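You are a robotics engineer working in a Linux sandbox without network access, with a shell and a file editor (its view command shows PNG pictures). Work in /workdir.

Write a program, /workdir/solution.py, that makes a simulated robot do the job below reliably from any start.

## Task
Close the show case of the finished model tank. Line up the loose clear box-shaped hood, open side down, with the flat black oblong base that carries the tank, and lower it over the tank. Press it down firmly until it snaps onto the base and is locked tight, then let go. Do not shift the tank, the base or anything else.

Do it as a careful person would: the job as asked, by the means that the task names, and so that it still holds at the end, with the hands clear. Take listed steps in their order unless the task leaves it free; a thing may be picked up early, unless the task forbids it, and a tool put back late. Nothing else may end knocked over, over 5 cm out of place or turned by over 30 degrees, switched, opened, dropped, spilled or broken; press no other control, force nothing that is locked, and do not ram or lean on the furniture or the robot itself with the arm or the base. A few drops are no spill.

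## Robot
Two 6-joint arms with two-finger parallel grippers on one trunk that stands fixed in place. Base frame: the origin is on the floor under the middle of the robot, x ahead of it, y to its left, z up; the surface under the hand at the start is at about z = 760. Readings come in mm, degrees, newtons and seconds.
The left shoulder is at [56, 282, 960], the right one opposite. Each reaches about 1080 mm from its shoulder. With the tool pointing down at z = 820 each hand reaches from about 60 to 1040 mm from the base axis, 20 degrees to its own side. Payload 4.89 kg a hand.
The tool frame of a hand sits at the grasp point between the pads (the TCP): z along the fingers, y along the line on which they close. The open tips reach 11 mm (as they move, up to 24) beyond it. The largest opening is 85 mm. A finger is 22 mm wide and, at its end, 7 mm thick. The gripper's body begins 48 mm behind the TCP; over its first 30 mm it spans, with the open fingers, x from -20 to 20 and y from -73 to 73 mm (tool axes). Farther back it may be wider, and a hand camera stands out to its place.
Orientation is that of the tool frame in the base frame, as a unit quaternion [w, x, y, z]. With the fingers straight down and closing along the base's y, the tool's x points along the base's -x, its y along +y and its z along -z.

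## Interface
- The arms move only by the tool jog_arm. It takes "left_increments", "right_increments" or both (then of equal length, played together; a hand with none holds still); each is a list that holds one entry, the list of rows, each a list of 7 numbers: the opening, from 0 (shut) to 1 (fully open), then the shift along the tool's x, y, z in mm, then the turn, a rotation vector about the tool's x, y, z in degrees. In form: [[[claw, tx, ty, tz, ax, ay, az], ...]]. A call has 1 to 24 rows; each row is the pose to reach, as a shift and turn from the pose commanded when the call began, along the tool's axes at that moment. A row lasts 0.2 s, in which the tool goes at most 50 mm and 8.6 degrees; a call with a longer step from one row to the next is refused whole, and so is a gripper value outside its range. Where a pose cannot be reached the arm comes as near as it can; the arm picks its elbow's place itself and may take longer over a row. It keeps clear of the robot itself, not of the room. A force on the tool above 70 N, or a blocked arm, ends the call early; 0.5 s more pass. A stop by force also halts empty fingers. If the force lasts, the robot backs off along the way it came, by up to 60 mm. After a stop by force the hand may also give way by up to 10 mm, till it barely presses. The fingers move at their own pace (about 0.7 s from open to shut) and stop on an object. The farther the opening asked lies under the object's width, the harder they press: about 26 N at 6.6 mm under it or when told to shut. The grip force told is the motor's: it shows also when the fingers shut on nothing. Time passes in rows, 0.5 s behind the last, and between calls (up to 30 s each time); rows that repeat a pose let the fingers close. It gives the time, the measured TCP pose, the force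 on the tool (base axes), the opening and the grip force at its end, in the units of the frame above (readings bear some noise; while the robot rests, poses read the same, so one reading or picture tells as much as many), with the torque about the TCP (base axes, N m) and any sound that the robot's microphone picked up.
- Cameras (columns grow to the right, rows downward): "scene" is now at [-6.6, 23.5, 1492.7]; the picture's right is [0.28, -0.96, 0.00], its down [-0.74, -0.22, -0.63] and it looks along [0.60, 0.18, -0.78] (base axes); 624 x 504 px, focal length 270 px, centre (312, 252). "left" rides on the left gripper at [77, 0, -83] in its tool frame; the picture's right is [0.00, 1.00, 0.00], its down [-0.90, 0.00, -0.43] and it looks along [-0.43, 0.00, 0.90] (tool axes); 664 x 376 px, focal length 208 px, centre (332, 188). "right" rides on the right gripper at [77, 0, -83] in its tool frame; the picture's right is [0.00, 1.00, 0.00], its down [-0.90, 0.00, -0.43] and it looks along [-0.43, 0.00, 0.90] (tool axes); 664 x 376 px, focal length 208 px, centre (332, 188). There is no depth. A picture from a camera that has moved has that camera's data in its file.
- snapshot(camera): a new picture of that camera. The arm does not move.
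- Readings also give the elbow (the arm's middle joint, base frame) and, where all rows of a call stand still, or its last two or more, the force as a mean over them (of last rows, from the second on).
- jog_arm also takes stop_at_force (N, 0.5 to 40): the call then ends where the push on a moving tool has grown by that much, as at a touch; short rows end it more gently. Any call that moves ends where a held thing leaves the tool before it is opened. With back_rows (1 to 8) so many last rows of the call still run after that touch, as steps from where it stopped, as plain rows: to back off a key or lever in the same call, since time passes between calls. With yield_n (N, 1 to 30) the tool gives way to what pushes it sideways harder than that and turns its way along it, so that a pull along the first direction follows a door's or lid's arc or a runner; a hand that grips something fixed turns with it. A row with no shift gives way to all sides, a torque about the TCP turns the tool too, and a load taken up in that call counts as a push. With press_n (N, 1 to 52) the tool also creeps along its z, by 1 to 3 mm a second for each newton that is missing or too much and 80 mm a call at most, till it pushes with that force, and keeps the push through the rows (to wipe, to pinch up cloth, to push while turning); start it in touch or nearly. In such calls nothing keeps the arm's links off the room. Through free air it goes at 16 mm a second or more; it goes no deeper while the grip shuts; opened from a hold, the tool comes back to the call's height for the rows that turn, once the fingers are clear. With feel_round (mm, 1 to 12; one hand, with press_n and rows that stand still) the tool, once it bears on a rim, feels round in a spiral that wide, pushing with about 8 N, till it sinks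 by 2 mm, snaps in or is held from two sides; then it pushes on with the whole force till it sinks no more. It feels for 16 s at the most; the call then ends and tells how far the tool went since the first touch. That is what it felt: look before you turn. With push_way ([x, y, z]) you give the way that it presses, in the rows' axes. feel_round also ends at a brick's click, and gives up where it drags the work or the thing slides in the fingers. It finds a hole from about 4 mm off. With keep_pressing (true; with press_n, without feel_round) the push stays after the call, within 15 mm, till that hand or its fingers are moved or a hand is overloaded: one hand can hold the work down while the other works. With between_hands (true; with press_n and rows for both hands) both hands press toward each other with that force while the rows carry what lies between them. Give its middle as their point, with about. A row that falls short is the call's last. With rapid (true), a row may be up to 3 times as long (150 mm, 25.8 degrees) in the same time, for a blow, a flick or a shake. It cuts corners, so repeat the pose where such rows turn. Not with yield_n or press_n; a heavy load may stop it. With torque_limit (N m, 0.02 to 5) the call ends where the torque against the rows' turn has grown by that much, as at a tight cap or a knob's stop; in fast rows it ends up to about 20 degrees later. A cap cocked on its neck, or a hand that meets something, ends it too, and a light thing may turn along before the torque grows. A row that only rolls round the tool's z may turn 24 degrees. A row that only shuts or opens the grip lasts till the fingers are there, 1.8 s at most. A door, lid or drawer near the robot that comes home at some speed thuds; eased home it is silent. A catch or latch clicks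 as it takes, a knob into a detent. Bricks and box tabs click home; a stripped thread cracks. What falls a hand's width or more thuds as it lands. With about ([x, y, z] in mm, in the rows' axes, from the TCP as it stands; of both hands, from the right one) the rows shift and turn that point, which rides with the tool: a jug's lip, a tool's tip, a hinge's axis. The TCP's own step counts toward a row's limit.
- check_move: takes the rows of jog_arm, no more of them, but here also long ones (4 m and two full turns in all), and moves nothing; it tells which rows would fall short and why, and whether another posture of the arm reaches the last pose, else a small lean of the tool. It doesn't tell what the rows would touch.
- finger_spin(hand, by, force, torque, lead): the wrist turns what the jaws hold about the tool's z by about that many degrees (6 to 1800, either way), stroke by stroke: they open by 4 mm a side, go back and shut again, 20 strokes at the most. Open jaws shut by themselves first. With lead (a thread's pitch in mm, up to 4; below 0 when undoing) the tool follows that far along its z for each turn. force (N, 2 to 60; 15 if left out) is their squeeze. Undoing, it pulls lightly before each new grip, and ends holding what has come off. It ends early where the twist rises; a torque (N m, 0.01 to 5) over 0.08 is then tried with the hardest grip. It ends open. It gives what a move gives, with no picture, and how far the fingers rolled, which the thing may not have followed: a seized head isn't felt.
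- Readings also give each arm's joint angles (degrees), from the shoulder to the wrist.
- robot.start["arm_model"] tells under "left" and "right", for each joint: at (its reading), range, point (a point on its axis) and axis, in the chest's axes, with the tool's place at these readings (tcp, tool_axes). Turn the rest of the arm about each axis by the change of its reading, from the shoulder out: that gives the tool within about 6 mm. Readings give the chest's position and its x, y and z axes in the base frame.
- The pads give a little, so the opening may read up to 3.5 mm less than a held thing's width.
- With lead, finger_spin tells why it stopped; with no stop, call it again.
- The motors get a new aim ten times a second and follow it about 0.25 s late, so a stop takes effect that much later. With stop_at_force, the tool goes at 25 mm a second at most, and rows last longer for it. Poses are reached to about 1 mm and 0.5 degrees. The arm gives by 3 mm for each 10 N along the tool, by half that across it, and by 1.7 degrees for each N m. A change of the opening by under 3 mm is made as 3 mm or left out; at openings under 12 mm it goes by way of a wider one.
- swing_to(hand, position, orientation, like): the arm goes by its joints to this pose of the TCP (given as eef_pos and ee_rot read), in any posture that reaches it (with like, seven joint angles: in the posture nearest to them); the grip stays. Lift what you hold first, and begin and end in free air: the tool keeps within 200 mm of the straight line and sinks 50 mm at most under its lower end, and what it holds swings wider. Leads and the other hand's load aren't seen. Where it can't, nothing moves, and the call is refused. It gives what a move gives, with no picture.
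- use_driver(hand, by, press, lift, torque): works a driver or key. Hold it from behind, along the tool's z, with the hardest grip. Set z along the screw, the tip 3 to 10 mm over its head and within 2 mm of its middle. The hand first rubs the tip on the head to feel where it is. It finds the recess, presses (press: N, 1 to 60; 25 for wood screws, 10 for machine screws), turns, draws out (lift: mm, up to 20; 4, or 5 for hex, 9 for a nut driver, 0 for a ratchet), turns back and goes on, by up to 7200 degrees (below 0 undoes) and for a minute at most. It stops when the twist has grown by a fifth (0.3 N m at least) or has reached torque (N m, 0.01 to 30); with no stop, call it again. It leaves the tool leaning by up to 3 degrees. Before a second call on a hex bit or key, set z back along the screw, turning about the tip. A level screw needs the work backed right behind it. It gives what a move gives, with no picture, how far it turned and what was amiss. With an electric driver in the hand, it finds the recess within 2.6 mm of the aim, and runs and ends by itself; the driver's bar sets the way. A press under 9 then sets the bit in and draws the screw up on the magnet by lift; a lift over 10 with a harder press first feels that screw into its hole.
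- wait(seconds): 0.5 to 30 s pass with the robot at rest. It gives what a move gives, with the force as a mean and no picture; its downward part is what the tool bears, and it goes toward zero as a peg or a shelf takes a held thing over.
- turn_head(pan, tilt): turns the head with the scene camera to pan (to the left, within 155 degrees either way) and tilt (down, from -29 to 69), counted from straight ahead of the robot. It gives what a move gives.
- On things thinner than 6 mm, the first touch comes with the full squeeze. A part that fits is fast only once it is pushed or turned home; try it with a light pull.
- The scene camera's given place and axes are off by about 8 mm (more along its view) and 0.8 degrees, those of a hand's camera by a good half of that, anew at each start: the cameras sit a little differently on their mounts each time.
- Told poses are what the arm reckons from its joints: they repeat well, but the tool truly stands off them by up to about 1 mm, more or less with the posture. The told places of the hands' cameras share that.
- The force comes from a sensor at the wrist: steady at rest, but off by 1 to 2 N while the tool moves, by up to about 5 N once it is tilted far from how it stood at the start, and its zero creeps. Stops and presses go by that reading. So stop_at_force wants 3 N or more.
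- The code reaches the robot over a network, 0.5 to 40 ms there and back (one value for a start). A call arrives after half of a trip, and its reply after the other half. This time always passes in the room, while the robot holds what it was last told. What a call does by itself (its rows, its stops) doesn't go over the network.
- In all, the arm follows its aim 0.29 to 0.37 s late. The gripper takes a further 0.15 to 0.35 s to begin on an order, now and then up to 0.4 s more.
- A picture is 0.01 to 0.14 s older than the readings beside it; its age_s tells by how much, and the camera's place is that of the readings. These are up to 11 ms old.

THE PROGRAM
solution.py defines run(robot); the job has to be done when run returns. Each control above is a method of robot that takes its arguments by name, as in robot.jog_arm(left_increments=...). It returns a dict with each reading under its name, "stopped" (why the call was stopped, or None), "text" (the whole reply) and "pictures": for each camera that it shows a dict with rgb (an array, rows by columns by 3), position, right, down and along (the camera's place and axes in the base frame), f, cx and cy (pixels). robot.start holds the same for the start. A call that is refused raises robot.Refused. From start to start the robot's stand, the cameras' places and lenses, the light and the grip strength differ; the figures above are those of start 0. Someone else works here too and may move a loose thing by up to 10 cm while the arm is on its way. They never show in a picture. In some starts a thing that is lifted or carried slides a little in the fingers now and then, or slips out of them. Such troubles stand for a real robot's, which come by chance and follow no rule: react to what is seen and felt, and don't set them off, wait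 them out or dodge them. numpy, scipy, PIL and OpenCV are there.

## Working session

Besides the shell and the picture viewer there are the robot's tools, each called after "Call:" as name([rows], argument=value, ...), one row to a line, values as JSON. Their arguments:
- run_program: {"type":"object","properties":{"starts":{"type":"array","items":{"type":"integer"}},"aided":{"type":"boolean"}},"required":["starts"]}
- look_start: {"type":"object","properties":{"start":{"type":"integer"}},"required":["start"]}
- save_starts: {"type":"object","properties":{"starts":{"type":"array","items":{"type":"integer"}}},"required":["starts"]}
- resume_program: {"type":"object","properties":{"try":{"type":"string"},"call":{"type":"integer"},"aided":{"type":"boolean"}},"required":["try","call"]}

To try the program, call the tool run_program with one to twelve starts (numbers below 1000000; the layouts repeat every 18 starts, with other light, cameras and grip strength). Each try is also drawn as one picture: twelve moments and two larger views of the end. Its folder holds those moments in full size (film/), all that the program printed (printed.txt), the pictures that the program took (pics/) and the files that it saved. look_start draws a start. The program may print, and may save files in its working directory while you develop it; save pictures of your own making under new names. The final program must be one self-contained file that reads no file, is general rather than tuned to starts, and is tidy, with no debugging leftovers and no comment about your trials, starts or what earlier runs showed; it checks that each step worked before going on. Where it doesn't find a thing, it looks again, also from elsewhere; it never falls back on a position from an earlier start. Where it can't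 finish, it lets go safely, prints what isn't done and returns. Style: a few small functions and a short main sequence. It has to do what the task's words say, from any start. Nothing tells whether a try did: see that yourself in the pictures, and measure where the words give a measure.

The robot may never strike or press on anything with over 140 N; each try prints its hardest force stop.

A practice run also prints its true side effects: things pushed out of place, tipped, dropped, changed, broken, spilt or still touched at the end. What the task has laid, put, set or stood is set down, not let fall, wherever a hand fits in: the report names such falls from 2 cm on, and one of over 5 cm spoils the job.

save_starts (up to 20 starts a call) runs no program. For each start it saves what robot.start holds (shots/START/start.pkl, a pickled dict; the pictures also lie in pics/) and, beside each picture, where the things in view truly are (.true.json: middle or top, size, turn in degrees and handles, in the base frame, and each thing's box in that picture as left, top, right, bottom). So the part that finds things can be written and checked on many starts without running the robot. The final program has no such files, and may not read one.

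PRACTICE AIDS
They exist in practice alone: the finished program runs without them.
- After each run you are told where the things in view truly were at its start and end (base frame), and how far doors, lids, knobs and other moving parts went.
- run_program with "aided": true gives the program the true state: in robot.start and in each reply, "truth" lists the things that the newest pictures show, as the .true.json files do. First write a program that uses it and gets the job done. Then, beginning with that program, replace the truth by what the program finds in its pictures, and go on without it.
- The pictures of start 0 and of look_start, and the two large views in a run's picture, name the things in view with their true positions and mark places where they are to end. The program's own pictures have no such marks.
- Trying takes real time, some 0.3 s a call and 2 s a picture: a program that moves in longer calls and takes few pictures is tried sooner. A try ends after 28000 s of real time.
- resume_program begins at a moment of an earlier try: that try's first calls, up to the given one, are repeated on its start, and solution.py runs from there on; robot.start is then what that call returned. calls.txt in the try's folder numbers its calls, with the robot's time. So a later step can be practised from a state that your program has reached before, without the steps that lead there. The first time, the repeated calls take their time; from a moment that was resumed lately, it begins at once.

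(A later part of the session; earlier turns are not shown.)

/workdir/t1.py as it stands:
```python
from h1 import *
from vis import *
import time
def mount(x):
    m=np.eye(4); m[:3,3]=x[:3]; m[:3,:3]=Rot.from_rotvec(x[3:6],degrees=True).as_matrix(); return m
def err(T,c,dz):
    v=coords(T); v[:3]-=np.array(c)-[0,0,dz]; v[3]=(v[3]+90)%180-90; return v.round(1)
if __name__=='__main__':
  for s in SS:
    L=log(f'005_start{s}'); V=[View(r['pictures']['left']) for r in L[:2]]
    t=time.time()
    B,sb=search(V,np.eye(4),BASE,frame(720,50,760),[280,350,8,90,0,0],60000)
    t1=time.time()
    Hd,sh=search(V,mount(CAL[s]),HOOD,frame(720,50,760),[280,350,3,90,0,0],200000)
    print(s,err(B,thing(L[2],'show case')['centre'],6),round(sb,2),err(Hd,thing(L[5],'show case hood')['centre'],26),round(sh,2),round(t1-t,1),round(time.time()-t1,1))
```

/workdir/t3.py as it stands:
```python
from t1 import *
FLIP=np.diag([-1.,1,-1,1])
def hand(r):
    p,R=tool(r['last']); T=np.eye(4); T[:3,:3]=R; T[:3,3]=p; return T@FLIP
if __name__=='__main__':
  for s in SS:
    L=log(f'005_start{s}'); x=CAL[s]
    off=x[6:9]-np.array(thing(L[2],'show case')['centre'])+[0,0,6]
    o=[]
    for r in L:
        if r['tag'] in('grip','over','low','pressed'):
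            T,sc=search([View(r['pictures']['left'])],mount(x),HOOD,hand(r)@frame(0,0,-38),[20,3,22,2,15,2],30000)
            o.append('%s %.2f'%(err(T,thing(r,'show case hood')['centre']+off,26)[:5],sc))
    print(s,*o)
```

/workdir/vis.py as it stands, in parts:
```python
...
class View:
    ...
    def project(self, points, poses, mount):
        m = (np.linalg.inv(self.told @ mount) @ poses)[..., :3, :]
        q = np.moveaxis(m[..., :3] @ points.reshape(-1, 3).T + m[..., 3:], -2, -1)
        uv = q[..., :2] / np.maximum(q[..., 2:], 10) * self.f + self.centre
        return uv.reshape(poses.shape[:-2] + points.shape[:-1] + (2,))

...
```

```bash
cd /workdir && grep -B22 -A6 -m1 'T finished model tank (\[812' runs/011_start3/out.txt | cut -c1-150 | grep -v pic; echo; grep -B14 -A3 -m1 'T finished model tank (\[811' runs/011_start17/out.txt | cut -c1-150| grep -v pic; cat > t9.py <<'EOF'
from t3 import *
C=pickle.load(open('cal2.pkl','rb'))
rows=[]
for s in (5,2):
    L=log(f'005_start{s}'); B,m=C[s]; row=[]
    for i in (2,3,4):
        v=View(L[i]['pictures']['left'])
        X,Z=np.meshgrid(np.arange(40,100,.1),np.arange(60,0,-.1))
        if i==2: Y,X=np.meshgrid(np.arange(-30,30,.1),np.arange(40,100,.1),indexing='ij'); P=np.dstack([X,Y,0*X+38])
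        else: P=np.dstack([X,0*X,Z])
        U=v.project(P,B,m).astype('f4'); im=cv2.remap(L[i]['pictures']['left']['rgb'],U[...,0],U[...,1],cv2.INTER_CUBIC)
        im[::5,::100]=(255,0,0); im[::100,::5]=(255,0,0); row.append(im)
    rows.append(np.hstack(row))
cv2.imwrite('pics/v.png',np.vstack(rows)[...,::-1])
EOF
python t9.py
```

```text
     T show case hood ([810.0, 80.0, 847.0], 90.0, 0)
  # in hand [  0.83   0.62 -40.24   0.05  -0.11  -0.11] 0.7 [0.58 0.66 0.88 0.84 0.35 0.97] world [811.23  80.02 821.06  -0.06  -0.11  -0.11]
  # base again [831.98  78.78 759.61  -0.04   0.     0.  ] 0.84 [0.69 0.99 0.99 0.99]
40 58.0 [833.4, 74.3, 871.6] F [-0.3, 0.3, -0.7] 78.8 30.8  
     T show case hood ([833.0, 76.0, 858.0], 90.0, 4)
41 61.9 [834.7, 73.3, 813.6] F [-0.1, 0.1, -0.1] 78.8 29.9 stop_at_force=4  
     T show case hood ([834.0, 75.0, 800.0], 90.0, 4)
42 62.9 [832.2, 76.1, 813.6] F [0.5, 0.0, -0.3] 78.8 30.4  
     T show case hood ([832.0, 77.0, 800.0], 90.0, 4)
43 64.0 [830.1, 79.2, 809.5] F [-0.1, 0.0, -0.9] 78.8 30.3  
     T show case ([830.0, 80.0, 766.0], 90.0, 0)
     T show case hood ([830.0, 80.0, 796.0], 90.0, 0)
     T finished model tank ([815.0, 80.0, 783.0], 90.0, 0)
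44 65.6 [830.3, 79.6, 808.9] F [-1.0, 0.9, 3.3] 78.8 30.3 press_n=4  
     T show case hood ([830.0, 80.0, 795.0], 90.0, 0)
  # RES -1 0.5 1.3 40 3 1.5 [0.03 0.26 1.99] [-1.22  1.17  1.4 ] depth [1.05 0.12 0.12]
45 67.1 [830.3, 79.6, 809.1] F [0.0, 0.6, 0.5] 78.8 30.9 press_n=1  
     T show case hood ([830.0, 80.0, 796.0], 90.0, 0)
46 68.5 [829.8, 79.9, 867.6] F [0.1, 0.1, -1.0] 78.8 30.9  
     T show case ([830.0, 79.0, 766.0], 89.0, 0)
     T show case hood ([830.0, 80.0, 854.0], 90.0, 0)
     T finished model tank ([812.0, 80.0, 783.0], 88.0, 0)
47 69.6 [812.3, 79.1, 867.1] F [-0.1, 0.1, -0.9] 78.8 30.5  
     T show case hood ([812.0, 79.0, 854.0], 90.0, 0)
  # in hand [  0.88   0.42 -39.85   0.02  -0.13   0.02] 0.69 [0.58 0.66 0.86 0.77 0.35 0.97] world [813.26  79.28 827.25  -0.1   -0.24  -0.32]
  # base again [831.28  79.08 759.61  -1.04   0.     0.  ] 0.81 [0.56 0.99 0.88 0.99]
49 72.1 [827.8, 82.8, 870.4] F [-0.3, 0.2, -0.8] 78.8 30.0  

65 96.0 [810.8, 78.9, 859.8] F [0.3, 0.0, -0.9] 78.8 39.3  
     T show case hood ([810.0, 78.0, 854.0], 90.0, 0)
  # in hand [ -0.4   -0.55 -32.06  -0.09  -0.2    0.13] 0.7 [0.49 0.51 0.84 0.86 0.   0.97] world [810.47  78.48 827.74  -0.2   -0.32   0.36]
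  # base again [829.15  80.22 759.4   -0.16   0.     0.  ] 0.87 [0.99 0.99 0.92 0.99]
67 98.5 [826.5, 84.9, 863.4] F [-0.5, -0.3, -1.1] 78.8 39.3  
     T show case hood ([825.0, 84.0, 858.0], 90.0, 3)
68 102.4 [827.1, 84.4, 805.1] F [0.2, -0.1, -0.6] 78.8 39.2 stop_at_force=4  
     T show case hood ([826.0, 84.0, 800.0], 90.0, 3)
69 103.4 [829.0, 81.7, 805.6] F [-0.4, 0.6, -1.1] 78.8 40.1  
     T show case hood ([828.0, 81.0, 800.0], 90.0, 3)
70 104.4 [830.9, 79.2, 801.2] F [0.3, -0.1, -0.7] 78.8 39.1  
     T show case ([830.0, 79.0, 766.0], 90.0, 0)
     T show case hood ([830.0, 79.0, 796.0], 90.0, 0)
     T finished model tank ([811.0, 79.0, 783.0], 90.0, 0)
71 106.1 [830.9, 79.2, 800.8] F [-1.0, 0.4, 3.5] 78.8 39.6 press_n=4  
     T show case hood ([830.0, 79.0, 795.0], 90.0, 0)
  # RES 1 0.5 1.3 40 3 1.5 [ 0.16 -0.71  2.48] [ 1.26 -1.57  1.8 ] depth [ 1.35 -0.09  0.02]
```

View /workdir/pics/v.png

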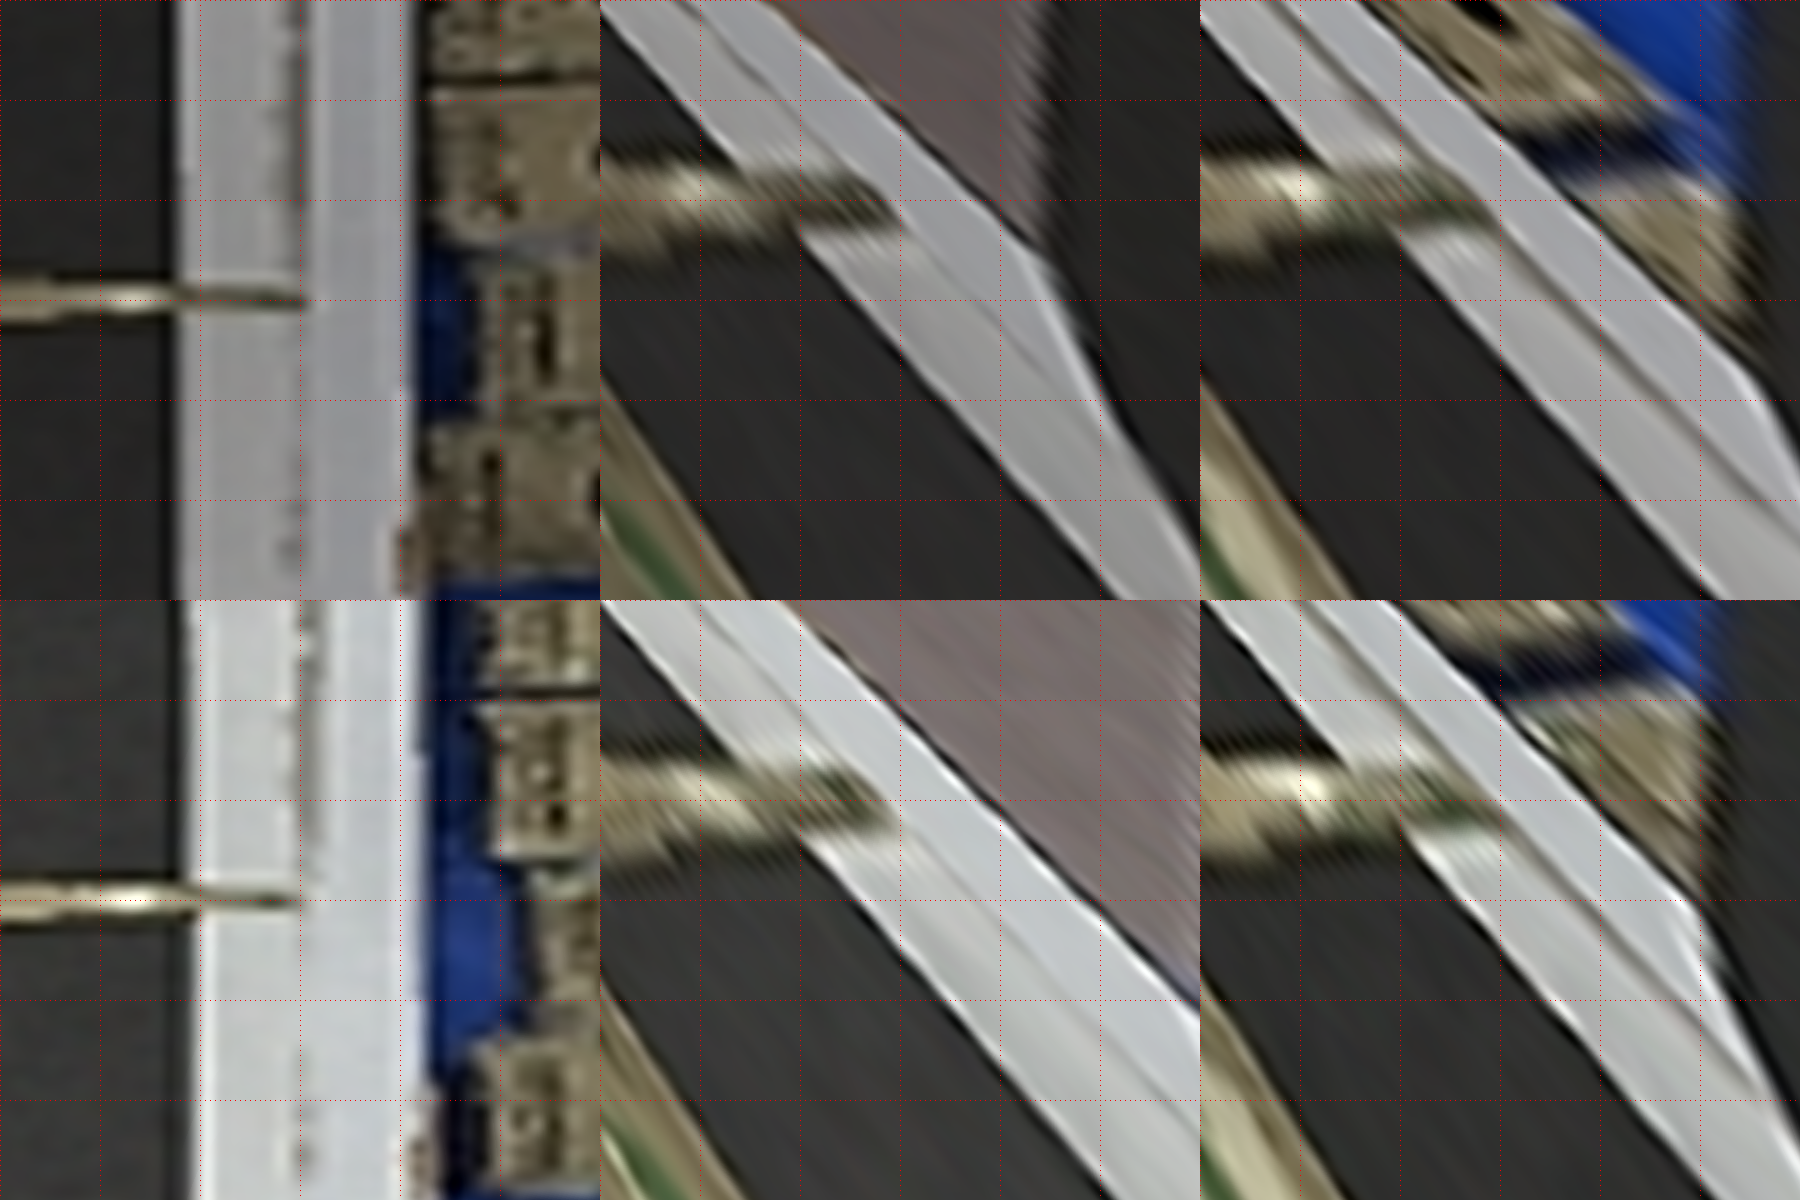

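```bash
cd /workdir && cat vis.py
```

```text
import itertools
import cv2
import numpy as np
from scipy.ndimage import gaussian_filter1d, map_coordinates
from scipy.optimize import least_squares
from scipy.spatial.transform import Rotation

TABLE_Z = 760.0
RNG = np.random.default_rng(0)


def frame(x=0.0, y=0.0, z=0.0, yaw=0.0, pitch=0.0, roll=0.0):
    """Rigid transform(s), 4 x 4, from mm and degrees."""
    v = np.stack(np.broadcast_arrays(x, y, z, yaw, pitch, roll), -1).astype(float)
    t = np.zeros(v.shape[:-1] + (4, 4))
    t[..., :3, :3] = Rotation.from_euler("ZYX", v[..., 3:], degrees=True).as_matrix()
    t[..., :3, 3], t[..., 3, 3] = v[..., :3], 1
    return t


def coords(t):
    return np.r_[t[:3, 3], Rotation.from_matrix(t[:3, :3]).as_euler("ZYX", degrees=True)]


def rectangle(x, y, z):
    c = np.array([[x, y, z], [-x, y, z], [-x, -y, z], [x, -y, z]], float)
    return np.stack([c, np.roll(c, -1, 0)], 1)


def pattern(*parts):
    """Segments, with how much an edge and how much darkness along each one count."""
    segments = np.concatenate([s for s, _, _ in parts])
    weights = np.concatenate([np.tile([edge, dark], (len(s), 1)) for s, edge, dark in parts])
    return segments, weights / np.abs(weights).sum()


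HOOD_TOP, HOOD_RIM = rectangle(83.5, 38.5, 52), rectangle(83.5, 38.5, 0)
HOOD = pattern((HOOD_TOP, 1, 0), (HOOD_RIM, 1, 0), (np.stack([HOOD_TOP[:, 0], HOOD_RIM[:, 0]], 1), .4, 0))
BASE = pattern((rectangle(85, 40, 7), 1, 0), (rectangle(79, 35, 11), 0, 1), (rectangle(95, 50, 0), 0, -1),
               (rectangle(25, 8, 38), 0, -.5))
RISE, FALL, RIDGE = (1, 10), (1, -10), (2, -40)


def base_outline(eye):
    """The base's silhouette: on each side its foot, its ledge or its step, whichever the eye sees outermost."""
    lines = []
    for out, half, length in (((1, 0), 85, 35), ((-1, 0), 85, 35), ((0, 1), 40, 80), ((0, -1), 40, 80)):
        out, side = np.array(out), np.array(out[::-1]) * length
        r, z = max((half, 2.5), (half, 7.3), (half - 3, 11.3), key=lambda e: (e[0] - out @ eye[:2]) / (eye[2] - e[1]))
        lines.append(([*(out * r - side), z], [*(out * r + side), z], [*out, 0], RISE, .2))
    return lines


def hood_outline(eye):
    """The edges of a held hood that the hand's camera sees well."""
    tops = [([-80, s * 38.5, 51.5], [80, s * 38.5, 51.5], [0, s, 0], RIDGE, .05) for s in (1, -1)]
    rims = [([-80, s * 37.5, 0], [80, s * 37.5, 0], [0, s, 0], FALL, .05) for s in (1, -1)]
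    ends = [([x, -34, z], [x, 34, z], [1, 0, 0], RIDGE, .04) for x, z in ((-83.5, 51.5), (84, 1))]
    return tops + rims + ends


class View:
    def __init__(self, picture):
        self.told = np.eye(4)
        self.told[:3] = np.array([picture[k] for k in ("right", "down", "along", "position")]).T
        self.f, self.centre = picture["f"], np.array([picture["cx"] - .5, picture["cy"] - .5])
        self.grey = picture["rgb"].mean(2).astype(np.float32)
        self.grey /= np.percentile(self.grey, 75)
        shade = np.log(cv2.GaussianBlur(self.grey, (0, 0), .7) + .15)
        gy, gx = np.gradient(shade)
        tensor = cv2.GaussianBlur(np.dstack([gx * gx - gy * gy, 2 * gx * gy, gx * gx + gy * gy]), (0, 0), .7)
        self.cues = np.dstack([tensor[..., :2] / (tensor[..., 2:] + .015 ** 2),
                               np.clip((.45 - self.grey) / .1, -1, 1)])

    def project(self, points, poses, mount):
        m = (np.linalg.inv(self.told @ mount) @ poses)[..., :3, :]
        q = np.moveaxis(m[..., :3] @ points.reshape(-1, 3).T + m[..., 3:], -2, -1)
        uv = q[..., :2] / np.maximum(q[..., 2:], 10) * self.f + self.centre
        return uv.reshape(poses.shape[:-2] + points.shape[:-1] + (2,))

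    def match(self, model, poses, mount, blur, samples=8):
        segments, weights = model
        cues = cv2.GaussianBlur(self.cues, (0, 0), blur)
        t = ((np.arange(samples) + .5) / samples).astype(np.float32)
        scores = []
        for chunk in np.array_split(poses, len(poses) // 1500 + 1):
            ends = self.project(segments, chunk, mount).astype(np.float32).reshape(-1, 2, 2)
            a, d = ends[:, 0], ends[:, 1] - ends[:, 0]
            seen = cv2.remap(cues, a[:, :1] + d[:, :1] * t, a[:, 1:] + d[:, 1:] * t, cv2.INTER_LINEAR)
            seen = cv2.reduce(seen, 1, cv2.REDUCE_AVG)[:, 0]
            du, dv = d.T
            edge = (seen[:, 0] * (dv * dv - du * du) - seen[:, 1] * 2 * du * dv) / (du * du + dv * dv + 1)
            scores.append(edge.reshape(len(chunk), -1) @ weights[:, 0] + seen[:, 2].reshape(len(chunk), -1) @ weights[:, 1])
        return np.concatenate(scores)

    def trace(self, line, pose, mount, reach):
        """Model points along a line, the pixels where the picture shows them, and the normals there."""
        a, b, outward, look, contrast = line
        n = int(np.linalg.norm(np.subtract(b, a)) / 3)
        points = np.linspace(a, b, n)
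        pixel, ahead, aside = self.project(np.stack([points, points + points[1] - points[0], points + outward]), pose, mount)
        along = ahead - pixel
        normal = along[:, ::-1] * [1, -1] / (np.linalg.norm(along, axis=1, keepdims=True) + 1e-9)
        normal *= np.sign(((aside - pixel) * normal).sum(1, keepdims=True))
        depth = (np.linalg.inv(self.told @ mount) @ pose)[2] @ np.c_[points, np.ones(n)].T
        across = normal * np.maximum(.75, (look == RIDGE) * .7 * self.f / depth)[:, None]
        steps = np.arange(-reach - 4, reach + 4.1, .25)
        grid = pixel + across * steps[:, None, None] + along * np.linspace(-.7, .7, 5)[:, None, None, None]
        profile = map_coordinates(self.grey, [grid[..., 1], grid[..., 0]], order=1, cval=np.nan).mean(0)
        order, gain = look
        response = np.nan_to_num(gain * gaussian_filter1d(profile, 4, axis=0, order=order))
        i, k = response[16:-16].argmax(0) + 16, np.arange(n)
        low, peak, high = response[i - 1, k], response[i, k], response[i + 1, k]
        good = (peak > contrast) & (peak > np.maximum(low, high))
        if look == RIDGE:
            flanks = profile[i, k] - profile[[i - 7, i + 7], k]
            good &= flanks.min(0) > .3 * flanks.max(0)
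        shift = steps[i] + (low - high) / (8 * (low - 2 * peak + high) - 1e-9)
        return points[good], (pixel + across * shift[:, None])[good], normal[good]


def refine(views, mount, outline, pose, slack, mount_slack=(0,) * 6, reaches=(8, 4, 2, 2)):
    """Fit a pose (and the camera's mount) to sub-pixel edges; also gives the share of each line that was met."""
    scale, x = np.r_[slack, mount_slack, .3], np.zeros(13)

    def unpack(x):
        return pose @ frame(*(x * scale)[:6]), mount @ frame(*(x * scale)[6:12])

    def misses(x):
        state, bloom = unpack(x), x[12] * scale[12]
        return [((view.project(points, *state) - pixels) * normal).sum(1) + bloom * (line[3] != RIDGE)
                for view, line, points, pixels, normal in found]

    for reach in reaches:
        now, eye = unpack(x)
        found = [(view, line, *view.trace(line, now, eye, reach)) for view in views
                 for line in outline((np.linalg.inv(now) @ view.told @ eye)[:3, 3])]
        x = least_squares(lambda x: np.r_[np.concatenate(misses(x)) / .5, x], x, loss="cauchy").x
    met = [3 * (abs(miss) < .7).sum() / np.linalg.norm(np.subtract(*f[1][:2])) for miss, f in zip(misses(x), found)]
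    return *unpack(x), np.reshape(met, (len(views), -1)).mean(0)


def search(views, mount, model, origin, spread, count, blur=3.0):
    """Best pose within +-spread of origin: sample widely, then breed the best samples."""
    spread = np.array(spread, float)
    offsets = RNG.uniform(-1, 1, (count, 6)) * spread
    jitter = np.minimum(spread / 3, [5, 5, 5, 4, 4, 4])
    for keep in (400, 200, 100, 60, 40, 20, 10, 5, 1):
        poses = origin @ frame(*offsets.T)
        scores = np.mean([v.match(model, poses, mount, blur, 6 if len(poses) > 9000 else 16) for v in views], 0)
        order = np.argsort(-scores)[:keep]
        best = offsets[order]
        brood = np.repeat(best, 12 if keep > 100 else 1500 // keep, 0)
        brood += RNG.normal(size=brood.shape) * jitter * RNG.uniform(.2, 1, (len(brood), 1))
        offsets = np.r_[best, brood.clip(-spread, spread)]
        jitter, blur = jitter * .72, max(.8, blur * .8)
    return poses[order[0]], scores[order[0]]
```

```bash
cd /workdir && cat act.py && echo ------------- && cat harness.py && echo ------------- && cat exp.py && echo ---------- && cat sh.py && ls runs | tail -30
```

```text
class Unfinished(Exception):
    """The job cannot go on."""


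class Dropped(Exception):
    """The hood has left the fingers."""


FLIP = np.diag([-1.0, 1.0, -1.0, 1.0])
OPEN, GRIP = 1.0, 0.8
GRIP_Z, SEAT_Z, CARRY_Z = 33.0, 8.0, 68.0
PARK = frame(480, -450, 1080)
LOOKOUTS = [(frame(600, 30, 1080, 0, 15), frame(680, 130, 1020, 0, 5)),
            (frame(620, -70, 1020, 0, 5), frame(720, 30, 1000, 0, 0)),
            (frame(560, 200, 1060, 0, 5), frame(740, 240, 1000, 0, 0))]
CORNER = frame(82.5, -37.5)


class Arm:
    """One arm. Its poses are frames at the TCP with z up and x ahead while the fingers point down."""

    def __init__(self, robot, side):
        self.robot, self.side, self.reply = robot, side, robot.start
        self.aim, self.claw, self.mount = self.pose, OPEN, np.eye(4)
        self.grip = None

    @property
    def pose(self):
        pose = frame(*self.reply[self.side + "_eef_pos"])
        pose[:3, :3] = Rotation.from_quat(np.roll(self.reply[self.side + "_ee_rot"], -1)).as_matrix()
        return pose @ FLIP

    @property
    def width(self):
        return self.reply[self.side + "_gripper_width"]

    def move(self, target=None, step=40.0, hold=1, **guard):
        """Go in a straight line; tells whether the move ran to its end."""
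        start, target = self.aim, self.aim if target is None else target
        change = FLIP @ np.linalg.inv(start) @ target @ FLIP
        shift, turn = change[:3, 3], Rotation.from_matrix(change[:3, :3]).as_rotvec(degrees=True)
        count = int(min(max(np.linalg.norm(shift) / step, np.linalg.norm(turn) / 8) + 1, 24 - hold))
        rows = [[self.claw, *(np.r_[shift, turn] * min(k / count, 1)).tolist()] for k in range(1, count + hold + 1)]
        self.reply = self.robot.jog_arm(**{self.side + "_increments": [rows]}, **guard)
        stopped, self.aim = self.reply["stopped"], target.copy()
        if "press_n" in guard or "row's line" in (stopped or ""):
            self.aim[2, 3] = self.pose[2, 3]
        elif stopped:
            self.aim = self.pose
        if self.grip is not None and (self.width < 75 or "left the tool" in (stopped or "")):
            raise Dropped
        return not stopped

    def rise(self, height, step=25.0):
        self.move(frame(z=height) @ self.aim, step)

    def fingers(self, claw):
        self.claw, self.grip = claw, None
        self.move(hold=3)

    def look(self, target=None):
        if target is not None:
            self.move(target)
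        return View(self.robot.snapshot(camera=self.side)["pictures"][self.side])


def level(pose, z):
    """The pose stood upright at height z, with the smaller of its two possible headings."""
    x, y, _, yaw, _, _ = coords(pose)
    return frame(x, y, z, (yaw + 90) % 180 - 90)


def survey(arm, model, least):
    """Find a thing anywhere on the bench, looking from elsewhere if need be."""
    for stations in LOOKOUTS:
        views = [arm.look(station) for station in stations]
        pose, score = search(views, arm.mount, model, frame(720, 50, TABLE_Z), [280, 350, 6, 90, 0, 0], 150000)
        note('survey', coords(pose), score)
        if score > least:
            yield level(pose, TABLE_Z)


def find_base(arm):
    """Measure the base from several sides, which also tells how the camera sits on the hand."""
    for base in survey(arm, BASE, .65):
        stations = frame(-90, 0, 230, 0, 10), frame(-40, 0, 155), frame(-10, 0, 100, 45), frame(-10, 0, 100, -45)
        views = [arm.look(base @ station) for station in stations]
        base, mount, met = refine(views, np.eye(4), base_outline, base, [10, 10, 2, 3, 0, 0],
                                  [5, 5, 5, .5, .5, .5], (20, 10, 4, 2))
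        note('base', coords(base), coords(mount), met)
        if met.min() > .55:
            arm.mount = mount
            return base
    raise Unfinished("the base was not found")


def hood_in_hand(arm, view):
    """The hood's pose relative to the hand, or None."""
    rough, score = search([view], arm.mount, HOOD, arm.pose @ frame(z=-GRIP_Z - 4), [20, 1, 22, 0, 15, 0], 20000)
    fits = [refine([view], arm.mount, hood_outline, rough @ frame(x), [5, 1, 5, .5, 5, .2]) for x in (0, -4, 4)]
    hood, _, met = max(fits, key=lambda fit: fit[2].sum())
    note('in hand', coords(np.linalg.inv(arm.pose) @ hood), score, met, 'world', coords(hood))
    return np.linalg.inv(arm.pose) @ hood if score > .5 and met[4:].max() > .25 else None


def hood_near(arm, guess, table):
    guess = frame(*guess[:2, 3], table)
    views = [arm.look(guess @ frame(-40, y, 190)) for y in (50, -30)]
    hood, score = search(views, arm.mount, HOOD, guess, [130, 130, 2, 90, 0, 0], 60000)
    note('near', coords(hood), score)
    return level(hood, table) if score > .58 else None


def grasp(arm, hood):
    """Take the hood by its long walls, if a last close look shows it in its place."""
    view = arm.look(hood @ frame(z=80))
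    hood, score = search([view], arm.mount, HOOD, hood, [8, 8, 1, 5, 0, 0], 3000, 2)
    note('close', coords(hood), score)
    if score < .55:
        return False
    arm.move(hood @ frame(z=70))
    if arm.move(hood @ frame(z=GRIP_Z), 3, stop_at_force=5):
        arm.fingers(GRIP)
        grip = hood_in_hand(arm, arm.look()) if 75 < arm.width < 82 else None
        if grip is not None and abs(grip[0, 3]) < 10:
            arm.grip = grip
            return True
        arm.fingers(OPEN)
    arm.rise(70)
    return False


def pick_up(arm, guess, table):
    for _ in range(5):
        hood = None if guess is None else hood_near(arm, guess, table)
        if hood is None:
            guess = next(survey(arm, HOOD, .56), None)
            if guess is None:
                break
        elif grasp(arm, hood):
            return
    raise Unfinished("the hood could not be picked up")


def line_up(arm, base):
    """Carry the hood over the base, then measure both of them in one picture."""
    for _ in range(3):
        arm.rise(max(0, base[2, 3] + CARRY_Z - (arm.pose @ arm.grip)[2, 3]))
        arm.move(base @ frame(-20, 0, CARRY_Z - arm.grip[2, 3]), 25)
        view = arm.look()
        grip = hood_in_hand(arm, view)
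        seen, score = search([view], arm.mount, BASE, base, [110, 110, 0, 45, 0, 0], 20000)
        seen, _, met = refine([view], arm.mount, base_outline, seen, [3, 3, 0, 2, 0, 0])
        note('base again', coords(seen), score, met)
        moved = np.abs(coords(np.linalg.inv(base) @ seen)).max()
        if score < .65:
            break
        base = seen
        if grip is not None:
            arm.grip = grip
            if moved < 8 and np.sort(met)[1] > .4:
                return base
    raise Unfinished("the hood could not be lined up with the base")


def lower(arm, seat, draw):
    """Hook a corner of the hood over the base's step and tip it level; tells whether it went on."""
    def hand(out, height, tilt):
        tipped = CORNER @ frame(pitch=tilt / 2, roll=tilt) @ np.linalg.inv(CORNER)
        return seat @ frame(out, -out, height) @ tipped @ np.linalg.inv(arm.grip)

    arm.move(hand(2, CARRY_Z - SEAT_Z, 3), 20)
    if not arm.move(hand(2, 10, 3), 4, stop_at_force=5):
        return False
    arm.move(hand(2, 2, 3), 1, stop_at_force=4)
    note('dip', coords(np.linalg.inv(seat @ CORNER) @ arm.pose @ arm.grip @ CORNER))
    arm.move(hand(-draw / 3, 2, 3), .7)
    note('in', coords(np.linalg.inv(seat @ CORNER) @ arm.pose @ arm.grip @ CORNER))
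    arm.move(hand(-draw, 2.5, 0), .7)
    note('level', coords(np.linalg.inv(seat) @ arm.pose @ arm.grip))
    arm.move(hold=4, press_n=4)
    note('touch', coords(np.linalg.inv(seat) @ arm.pose @ arm.grip))
    return True


def press(arm):
    """Press harder and harder until the hood snaps on."""
    snapped = False
    for force in (8, 12, 16, 20, 24):
        arm.move(hold=4, press_n=force)
        snapped |= "snap" in arm.reply.get("heard", "")
        if snapped and force >= 16:
            break
    arm.move(hold=6, press_n=1)
    return snapped


def close_case(arm):
    base = find_base(arm)
    hood = None
    for draw in (1, 1, 1.5, 1.5, 2, 2):
        try:
            if arm.grip is None:
                pick_up(arm, hood, base[2, 3])
            base = line_up(arm, base)
            if lower(arm, base @ frame(z=SEAT_Z), draw) and press(arm):
                hood_in_hand(arm, arm.look())
                arm.fingers(OPEN)
                arm.rise(70)
                arm.look()
                return
            hood_in_hand(arm, arm.look())
        except Dropped:
            hood, arm.grip = arm.pose, None
            note('dropped')
            arm.rise(60)
            arm.fingers(OPEN)
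    raise Unfinished("the hood did not snap on")


def run(robot):
    arm = Arm(robot, "left")
    Arm(robot, "right").move(PARK)
    try:
        close_case(arm)
    except Unfinished as reason:
        print("Not done:", reason)
-------------


import pickle
np.set_printoptions(precision=2, suppress=True, linewidth=200)
_out = open('out.txt', 'w'); _log = []; _T = {}
def note(*a):
    print('  #', *[round(float(x), 2) if isinstance(x, (float, np.floating)) else x for x in a], file=_out, flush=True)
class _Spy:
    def __init__(s, r): s.r, s.start, s.Refused, s.last, s.n = r, r.start, r.Refused, r.start, 0
    def __getattr__(s, name):
        def call(**kw):
            r = getattr(s.r, name)(**kw); s.n += 1
            if name == 'snapshot':
                _log.append(dict(r, last=s.last, n=s.n)); print(s.n, 'pic', len(_log) - 1, file=_out)
            elif 'left_eef_pos' in r:
                s.last = r
                print(s.n, r['time'], r['left_eef_pos'], 'F', r['left_ft_force'], r['left_gripper_width'], r['left_finger_force'],
                      *[f'{k}={v}' for k, v in kw.items() if 'incr' not in k], (r['stopped'] or '')[:70], r.get('heard', ''), file=_out, flush=True)
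            for t in r.get('truth', []):
                if t['name'] in ('show case', 'show case hood', 'finished model tank'):
                    v = (t['centre'], t['yaw'], t['tilt'])
                    if _T.get(t['name']) != v: print('     T', t['name'], v, file=_out, flush=True)
                    _T[t['name']] = v
            return r
        return call
_run = run
def run(robot):
    try: _run(_Spy(robot))
    finally: pickle.dump(_log, open('log.pkl', 'wb'))
-------------

def lower(arm, seat, sg, a, b, step, roll, pitch):
    C = frame(-82.5 * sg, 37.5 * sg)
    def hand(inw, height, k):
        tipped = C @ frame(pitch=-sg * k * pitch, roll=-sg * k * roll) @ np.linalg.inv(C)
        return seat @ frame(sg * inw, -sg * inw, height) @ tipped @ np.linalg.inv(arm.grip)
    rel = lambda: coords(np.linalg.inv(seat @ C) @ arm.pose @ arm.grip @ C)
    arm.move(hand(-2, CARRY_Z - SEAT_Z, 1), 20)
    if not arm.move(hand(-2, 2, 1), 4, stop_at_force=4):
        return note('RES blocked')
    arm.move(hand(a, 2, 1)); p = rel()
    arm.move(hand(b, 2, 0), step); q = rel()
    arm.move(hold=4, press_n=4)
    note('RES', sg, a, b, step, roll, pitch, p[:3], q[:3], 'depth', coords(np.linalg.inv(seat) @ arm.pose @ arm.grip)[[2, 4, 5]])
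    arm.move(hold=3, press_n=1)

def close_case(arm):
    base = find_base(arm)
    hood = None
    V = [(1, .5, 1.3, 40, 3, 1.5), (-1, .5, 1.3, 40, 3, 1.5), (1, .8, 1.3, 40, 2.5, 1), (-1, .8, 1.3, 40, 2.5, 1)]
    for v in V * 5:
        try:
            if arm.grip is None:
                pick_up(arm, hood, base[2, 3])
            base = line_up(arm, base)
            lower(arm, base @ frame(z=SEAT_Z), *v)
        except Dropped:
            hood, arm.grip = arm.pose, None
            note('RES dropped')
            arm.rise(60)
            arm.fingers(OPEN)
----------
import sys,glob,re
for d in sorted(glob.glob(f'runs/{sys.argv[1]}_*'),key=lambda d:int(d.split('start')[1])):
    L=open(d+'/out.txt').read().split('\n'); print('==',d)
    on=False;last={}
    for l in L:
        if '# dip' in l: on=True
        if on and ' pic ' not in l and 'finished' not in l and 'hood (' not in l and 'in hand' not in l: print(re.sub(r' +',' ',l)[:110])
004_start5
004_start6
004_start7
004_start8
004_start9
005_start1
005_start10
005_start11
005_start12
005_start13
005_start2
005_start3
005_start4
005_start5
005_start6
005_start7
005_start9
006_start8
007_start8
008_start14
008_start3
008_start8
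009_start14
010_start14
010_start15
010_start16
010_start3
011_start15
011_start17
011_start3
```

```bash
cd /workdir && for d in runs/011_*; do echo == $d; grep -E "RES" $d/out.txt | cut -c1-140; done; ls runs/011_start3; sed -n 1,45p runs/011_start17/out.txt | cut -c1-170
```

```text
== runs/011_start15
  # RES 1 0.5 1.3 40 3 1.5 [ 0.3  -0.6   2.12] [ 1.5  -1.45  2.42] depth [ 1.73  0.02 -0.11]
  # RES -1 0.5 1.3 40 3 1.5 [-0.37  0.74  1.42] [-0.98  0.82  4.25] depth [ 4.14 -0.22  0.16]
  # RES 1 0.8 1.3 40 2.5 1 [ 0.57 -0.8   1.41] [ 1.16 -1.61  1.6 ] depth [ 1.47  0.06 -0.14]
  # RES -1 0.8 1.3 40 2.5 1 [-0.46  0.82  2.27] [-1.67  1.03  2.65] depth [1.81 0.05 0.14]
  # RES 1 0.5 1.3 40 3 1.5 [ 0.13 -0.93  2.09] [ 1.06 -1.94  2.27] depth [ 1.53  0.07 -0.1 ]
  # RES -1 0.5 1.3 40 3 1.5 [-0.51  0.41  2.09] [-1.21  0.77  3.85] depth [4.06 0.12 0.21]
  # RES 1 0.8 1.3 40 2.5 1 [ 0.89 -0.87  1.86] [ 1.09 -1.98  1.72] depth [ 1.3  -0.13 -0.09]
  # RES -1 0.8 1.3 40 2.5 1 [-1.12  0.6   1.83] [-1.42  0.82  2.54] depth [ 2.02  0.05 -0.19]
  # RES 1 0.5 1.3 40 3 1.5 [0.23 0.37 2.  ] [ 1.19 -1.48  2.76] depth [ 2.03  0.03 -0.22]
  # RES -1 0.5 1.3 40 3 1.5 [0.06 0.06 2.57] [-1.96  0.72  1.96] depth [1.72 0.04 0.16]
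  # RES 1 0.8 1.3 40 2.5 1 [ 0.66 -0.21  2.26] [ 1.43 -1.1   2.99] depth [ 1.9  -0.05  0.07]
  # RES -1 0.8 1.3 40 2.5 1 [-0.91  0.71  2.03] [-1.37  0.91  3.53] depth [3.78 0.05 0.28]
  # RES 1 0.5 1.3 40 3 1.5 [-0.18 -0.66  2.33] [ 1.5  -1.83  2.64] depth [ 2.8  -0.65 -0.13]
  # RES -1 0.5 1.3 40 3 1.5 [-0.9   0.42  2.51] [-2.37  1.04  3.85] depth [4.15 0.11 0.1 ]
  # RES 1 0.8 1.3 40 2.5 1 [ 0.17 -1.19  2.87] [ 0.79 -1.49  1.86] depth [ 1.73 -0.17 -0.08]
  # RES -1 0.8 1.3 40 2.5 1 [-1.55  0.24  2.54] [-2.37  0.75  2.71] depth [ 1.59 -0.1  -0.18]
  # RES 1 0.5 1.3 40 3 1.5 [-0.48 -0.06  1.56] [ 0.02 -2.12  1.85] depth [ 1.5   0.07 -0.19]
  # RES -1 0.5 1.3 40 3 1.5 [-1.42  0.5   2.78] [-2.78  0.75  2.85] depth [ 1.49 -0.09  0.04]
  # RES 1 0.8 1.3 40 2.5 1 [-0.78 -0.78  1.7 ] [ 0.33 -0.85  2.83] depth [ 2.45 -0.4  -0.01]
  # RES -1 0.8 1.3 40 2.5 1 [-2.39  1.07  1.59] [-2.56  0.92  3.96] depth [ 4.17 -0.07  0.34]
== runs/011_start17
  # RES 1 0.5 1.3 40 3 1.5 [ 0.13 -0.82  2.5 ] [ 0.71 -2.07  2.11] depth [ 1.7  -0.01  0.14]
  # RES -1 0.5 1.3 40 3 1.5 [-0.41  0.63  2.3 ] [-1.27  0.51  3.78] depth [ 3.66 -0.01 -0.12]
  # RES 1 0.8 1.3 40 2.5 1 [ 0.9  -1.08  1.24] [ 1.47 -1.46  2.09] depth [ 1.49 -0.16  0.02]
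  # RES -1 0.8 1.3 40 2.5 1 [-0.35  0.53  1.67] [-1.59  1.1   2.22] depth [ 1.34  0.15 -0.05]
  # RES 1 0.5 1.3 40 3 1.5 [ 0.16 -0.71  2.48] [ 1.26 -1.57  1.8 ] depth [ 1.35 -0.09  0.02]
  # RES -1 0.5 1.3 40 3 1.5 [-0.18  0.09  2.78] [-1.34  0.58  1.99] depth [ 1.44 -0.07  0.05]
  # RES 1 0.8 1.3 40 2.5 1 [ 0.55 -0.5   1.53] [ 0.99 -1.55  1.66] depth [ 1.3  -0.07  0.  ]
  # RES -1 0.8 1.3 40 2.5 1 [-0.89  1.04  2.01] [-1.95  1.38  3.21] depth [3.53 0.09 0.29]
  # RES 1 0.5 1.3 40 3 1.5 [ 0.04 -0.86  1.57] [ 1.06 -1.88  1.7 ] depth [ 1.4  -0.15  0.13]
  # RES -1 0.5 1.3 40 3 1.5 [-0.26  0.55  1.93] [-1.27  0.76  2.34] depth [ 1.08 -0.07 -0.  ]
  # RES 1 0.8 1.3 40 2.5 1 [ 0.08 -0.63  2.3 ] [ 1.22 -1.6   1.79] depth [ 1.16 -0.03 -0.08]
  # RES -1 0.8 1.3 40 2.5 1 [-1.51  0.41  2.19] [-1.73  1.21  2.82] depth [1.2  0.03 0.03]
  # RES 1 0.5 1.3 40 3 1.5 [-0.13 -0.61  2.04] [ 0.62 -1.67  1.29] depth [ 1.45 -0.21 -0.03]
  # RES -1 0.5 1.3 40 3 1.5 [-0.86  0.54  2.66] [-2.16  0.74  2.63] depth [2.85 0.71 0.14]
  # RES 1 0.8 1.3 40 2.5 1 [-0.04 -1.08  1.4 ] [ 0.59 -1.77  1.65] depth [ 0.86  0.07 -0.07]
  # RES -1 0.8 1.3 40 2.5 1 [-1.51  0.56  1.85] [-2.75  1.07  1.96] depth [ 1.38 -0.08  0.07]
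  # RES 1 0.5 1.3 40 3 1.5 [-0.34 -0.51  1.57] [ 0.56 -1.91  2.11] depth [ 2.61 -0.67  0.25]
  # RES -1 0.5 1.3 40 3 1.5 [-1.24  0.2   1.84] [-1.92  1.06  1.69] depth [ 1.39 -0.06  0.28]
  # RES 1 0.8 1.3 40 2.5 1 [-0.06 -0.87  1.29] [ 0.56 -1.79  2.45] depth [ 3.02 -0.64  0.19]
  # RES -1 0.8 1.3 40 2.5 1 [-1.63  0.87  1.83] [-2.54  0.67  3.96] depth [ 4.09 -0.04  0.29]
== runs/011_start3
  # RES 1 0.5 1.3 40 3 1.5 [ 0.18 -0.37  1.67] [ 1.29 -1.8   2.4 ] depth [ 1.66 -0.03 -0.17]
  # RES -1 0.5 1.3 40 3 1.5 [0.03 0.26 1.99] [-1.22  1.17  1.4 ] depth [1.05 0.12 0.12]
  # RES blocked
  # RES -1 0.8 1.3 40 2.5 1 [-0.38  0.76  2.4 ] [-0.44  1.37  2.19] depth [ 1.4   0.07 -0.06]
  # RES 1 0.5 1.3 40 3 1.5 [0.4  0.29 1.37] [ 2.12 -1.28  2.01] depth [ 1.25 -0.13 -0.15]
  # RES -1 0.5 1.3 40 3 1.5 [-0.17  1.02  1.41] [-0.83  1.06  1.44] depth [ 1.39 -0.   -0.02]
  # RES 1 0.8 1.3 40 2.5 1 [1.16 0.19 1.59] [ 2.09 -1.24  2.41] depth [ 1.44 -0.06  0.  ]
  # RES -1 0.8 1.3 40 2.5 1 [-0.13  0.64  1.04] [-0.95  1.37  1.54] depth [ 1.47 -0.03 -0.04]
  # RES 1 0.5 1.3 40 3 1.5 [0.49 0.23 1.95] [ 1.92 -0.91  1.51] depth [ 1.31 -0.26  0.14]
  # RES -1 0.5 1.3 40 3 1.5 [-0.37  0.68  1.62] [-1.4   1.64  2.89] depth [ 3.15  0.36 -0.08]
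  # RES blocked
  # RES -1 0.8 1.3 40 2.5 1 [-0.02  0.79  1.48] [-1.04  1.9   1.67] depth [ 1.36 -0.14  0.18]
  # RES 1 0.5 1.3 40 3 1.5 [0.55 0.06 1.76] [ 2.27 -0.86  1.47] depth [ 1.05 -0.09  0.11]
  # RES -1 0.5 1.3 40 3 1.5 [0.08 1.17 1.75] [-0.05  1.36  3.39] depth [1.28 0.27 0.43]
  # RES 1 0.8 1.3 40 2.5 1 [ 1.46 -0.59  2.54] [ 1.46 -1.33  2.09] depth [ 1.02 -0.22 -0.03]
  # RES -1 0.8 1.3 40 2.5 1 [-0.43  1.51  1.69] [-1.05  1.8   3.54] depth [ 3.55 -0.19  0.44]
  # RES 1 0.5 1.3 40 3 1.5 [ 0.65 -0.09  1.97] [ 1.41 -1.01  2.74] depth [1.24 0.04 0.1 ]
  # RES -1 0.5 1.3 40 3 1.5 [-0.45  0.98  1.5 ] [-0.9   1.94  1.63] depth [1.29 0.02 0.22]
  # RES 1 0.8 1.3 40 2.5 1 [0.64 0.3  2.38] [ 1.58 -0.33  2.37] depth [ 1.15 -0.13  0.23]
  # RES -1 0.8 1.3 40 2.5 1 [-0.76  0.68  1.08] [-1.14  2.21  2.02] depth [1.55 0.2  0.21]
calls.txt
film
film.png
log.pkl
out.txt
pics
printed.txt
solution.py
1 2.1 [687.8, 231.1, 1022.3] F [0.2, 0.0, -0.2] 85.2 0.0  
     T show case ([830.0, 80.0, 766.0], 90.0, 0)
     T finished model tank ([815.0, 80.0, 783.0], 90.0, 0)
     T show case hood ([670.0, -50.0, 786.0], 90.0, 0)
2 4.1 [600.2, 29.8, 1079.6] F [0.2, 0.5, 0.6] 85.2 0.0  
3 pic 0
4 5.8 [679.8, 129.7, 1019.9] F [-0.2, 0.3, -0.4] 85.2 0.1  
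5 pic 1
  # survey [825.15  81.23 766.     0.38   0.     0.  ] 0.92
6 9.3 [735.0, 80.0, 989.7] F [-0.1, 0.2, 0.4] 85.2 0.0  
7 pic 2
8 10.8 [785.5, 80.8, 914.6] F [-0.3, -0.1, 0.2] 85.2 0.1  
9 pic 3
10 12.9 [815.6, 81.1, 859.8] F [-0.3, -0.3, 0.1] 85.2 0.0  
11 pic 4
12 16.2 [815.6, 80.8, 859.3] F [0.2, 0.0, -0.3] 85.2 0.0  
13 pic 5
  # base [830.76  80.41 759.4   -0.15   0.     0.  ] [-0.18  1.49 12.66  0.47  0.04 -0.34] [0.92 0.99 0.99 0.99]
14 19.1 [599.9, 29.8, 1080.2] F [-0.1, -0.2, 0.2] 85.2 0.1  
15 pic 6
16 20.7 [680.0, 129.8, 1019.7] F [-0.1, -0.7, -0.5] 85.2 0.1  
17 pic 7
  # survey [668.88 -47.85 760.71   0.05   0.     0.  ] 0.72
18 24.3 [628.9, 2.0, 949.4] F [0.1, 0.2, -0.1] 85.2 0.0  
19 pic 8
20 25.8 [628.2, -78.4, 949.1] F [-0.3, 0.1, 0.0] 85.2 0.1  
21 pic 9
  # near [670.57 -49.44 759.28  -0.06   0.     0.  ] 0.74
22 28.4 [670.2, -50.0, 839.3] F [0.1, -0.1, 0.4] 85.2 0.2  
23 pic 10
  # close [671.3  -49.62 758.55  -0.17   0.     0.  ] 0.73
24 29.6 [671.2, -50.2, 828.7] F [-0.2, 0.1, 0.3] 85.2 0.1  
25 33.0 [671.2, -49.5, 790.8] F [-0.1, -0.2, 0.2] 85.2 0.1 stop_at_force=5  
26 34.9 [671.2, -49.5, 791.1] F [0.2, -0.8, 0.0] 78.8 39.6  
27 pic 11
  # in hand [  0.44  -0.17 -31.91  -0.02  -0.2    0.02] 0.65 [0.19 0.45 0.99 0.81 0.   0.57] world [671.51 -49.6  759.19  -0.13   0.02   0.14]
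28 37.3 [671.2, -49.8, 859.6] F [0.4, -0.1, -1.4] 78.8 39.1  
     T show case hood ([670.0, -50.0, 854.0], 90.0, 0)
29 39.7 [810.9, 80.5, 858.5] F [-0.1, -0.4, -1.4] 78.8 39.4  
     T show case hood ([810.0, 80.0, 853.0], 90.0, 0)
30 pic 12
     T show case hood ([809.0, 80.0, 853.0], 90.0, 0)
  # in hand [ -0.47  -0.35 -31.7   -0.05  -0.12   0.14] 0.71 [0.47 0.49 0.86 0.86 0.   0.97] world [810.43  80.16 826.8   -0.16  -0.12   0.14]
  # base again [830.57  80.29 759.4   -0.11   0.     0.  ] 0.92 [0.94 0.99 0.92 0.99]
31 42.3 [828.2, 84.0, 862.3] F [-0.6, 0.1, -1.1] 78.8 39.4  
```

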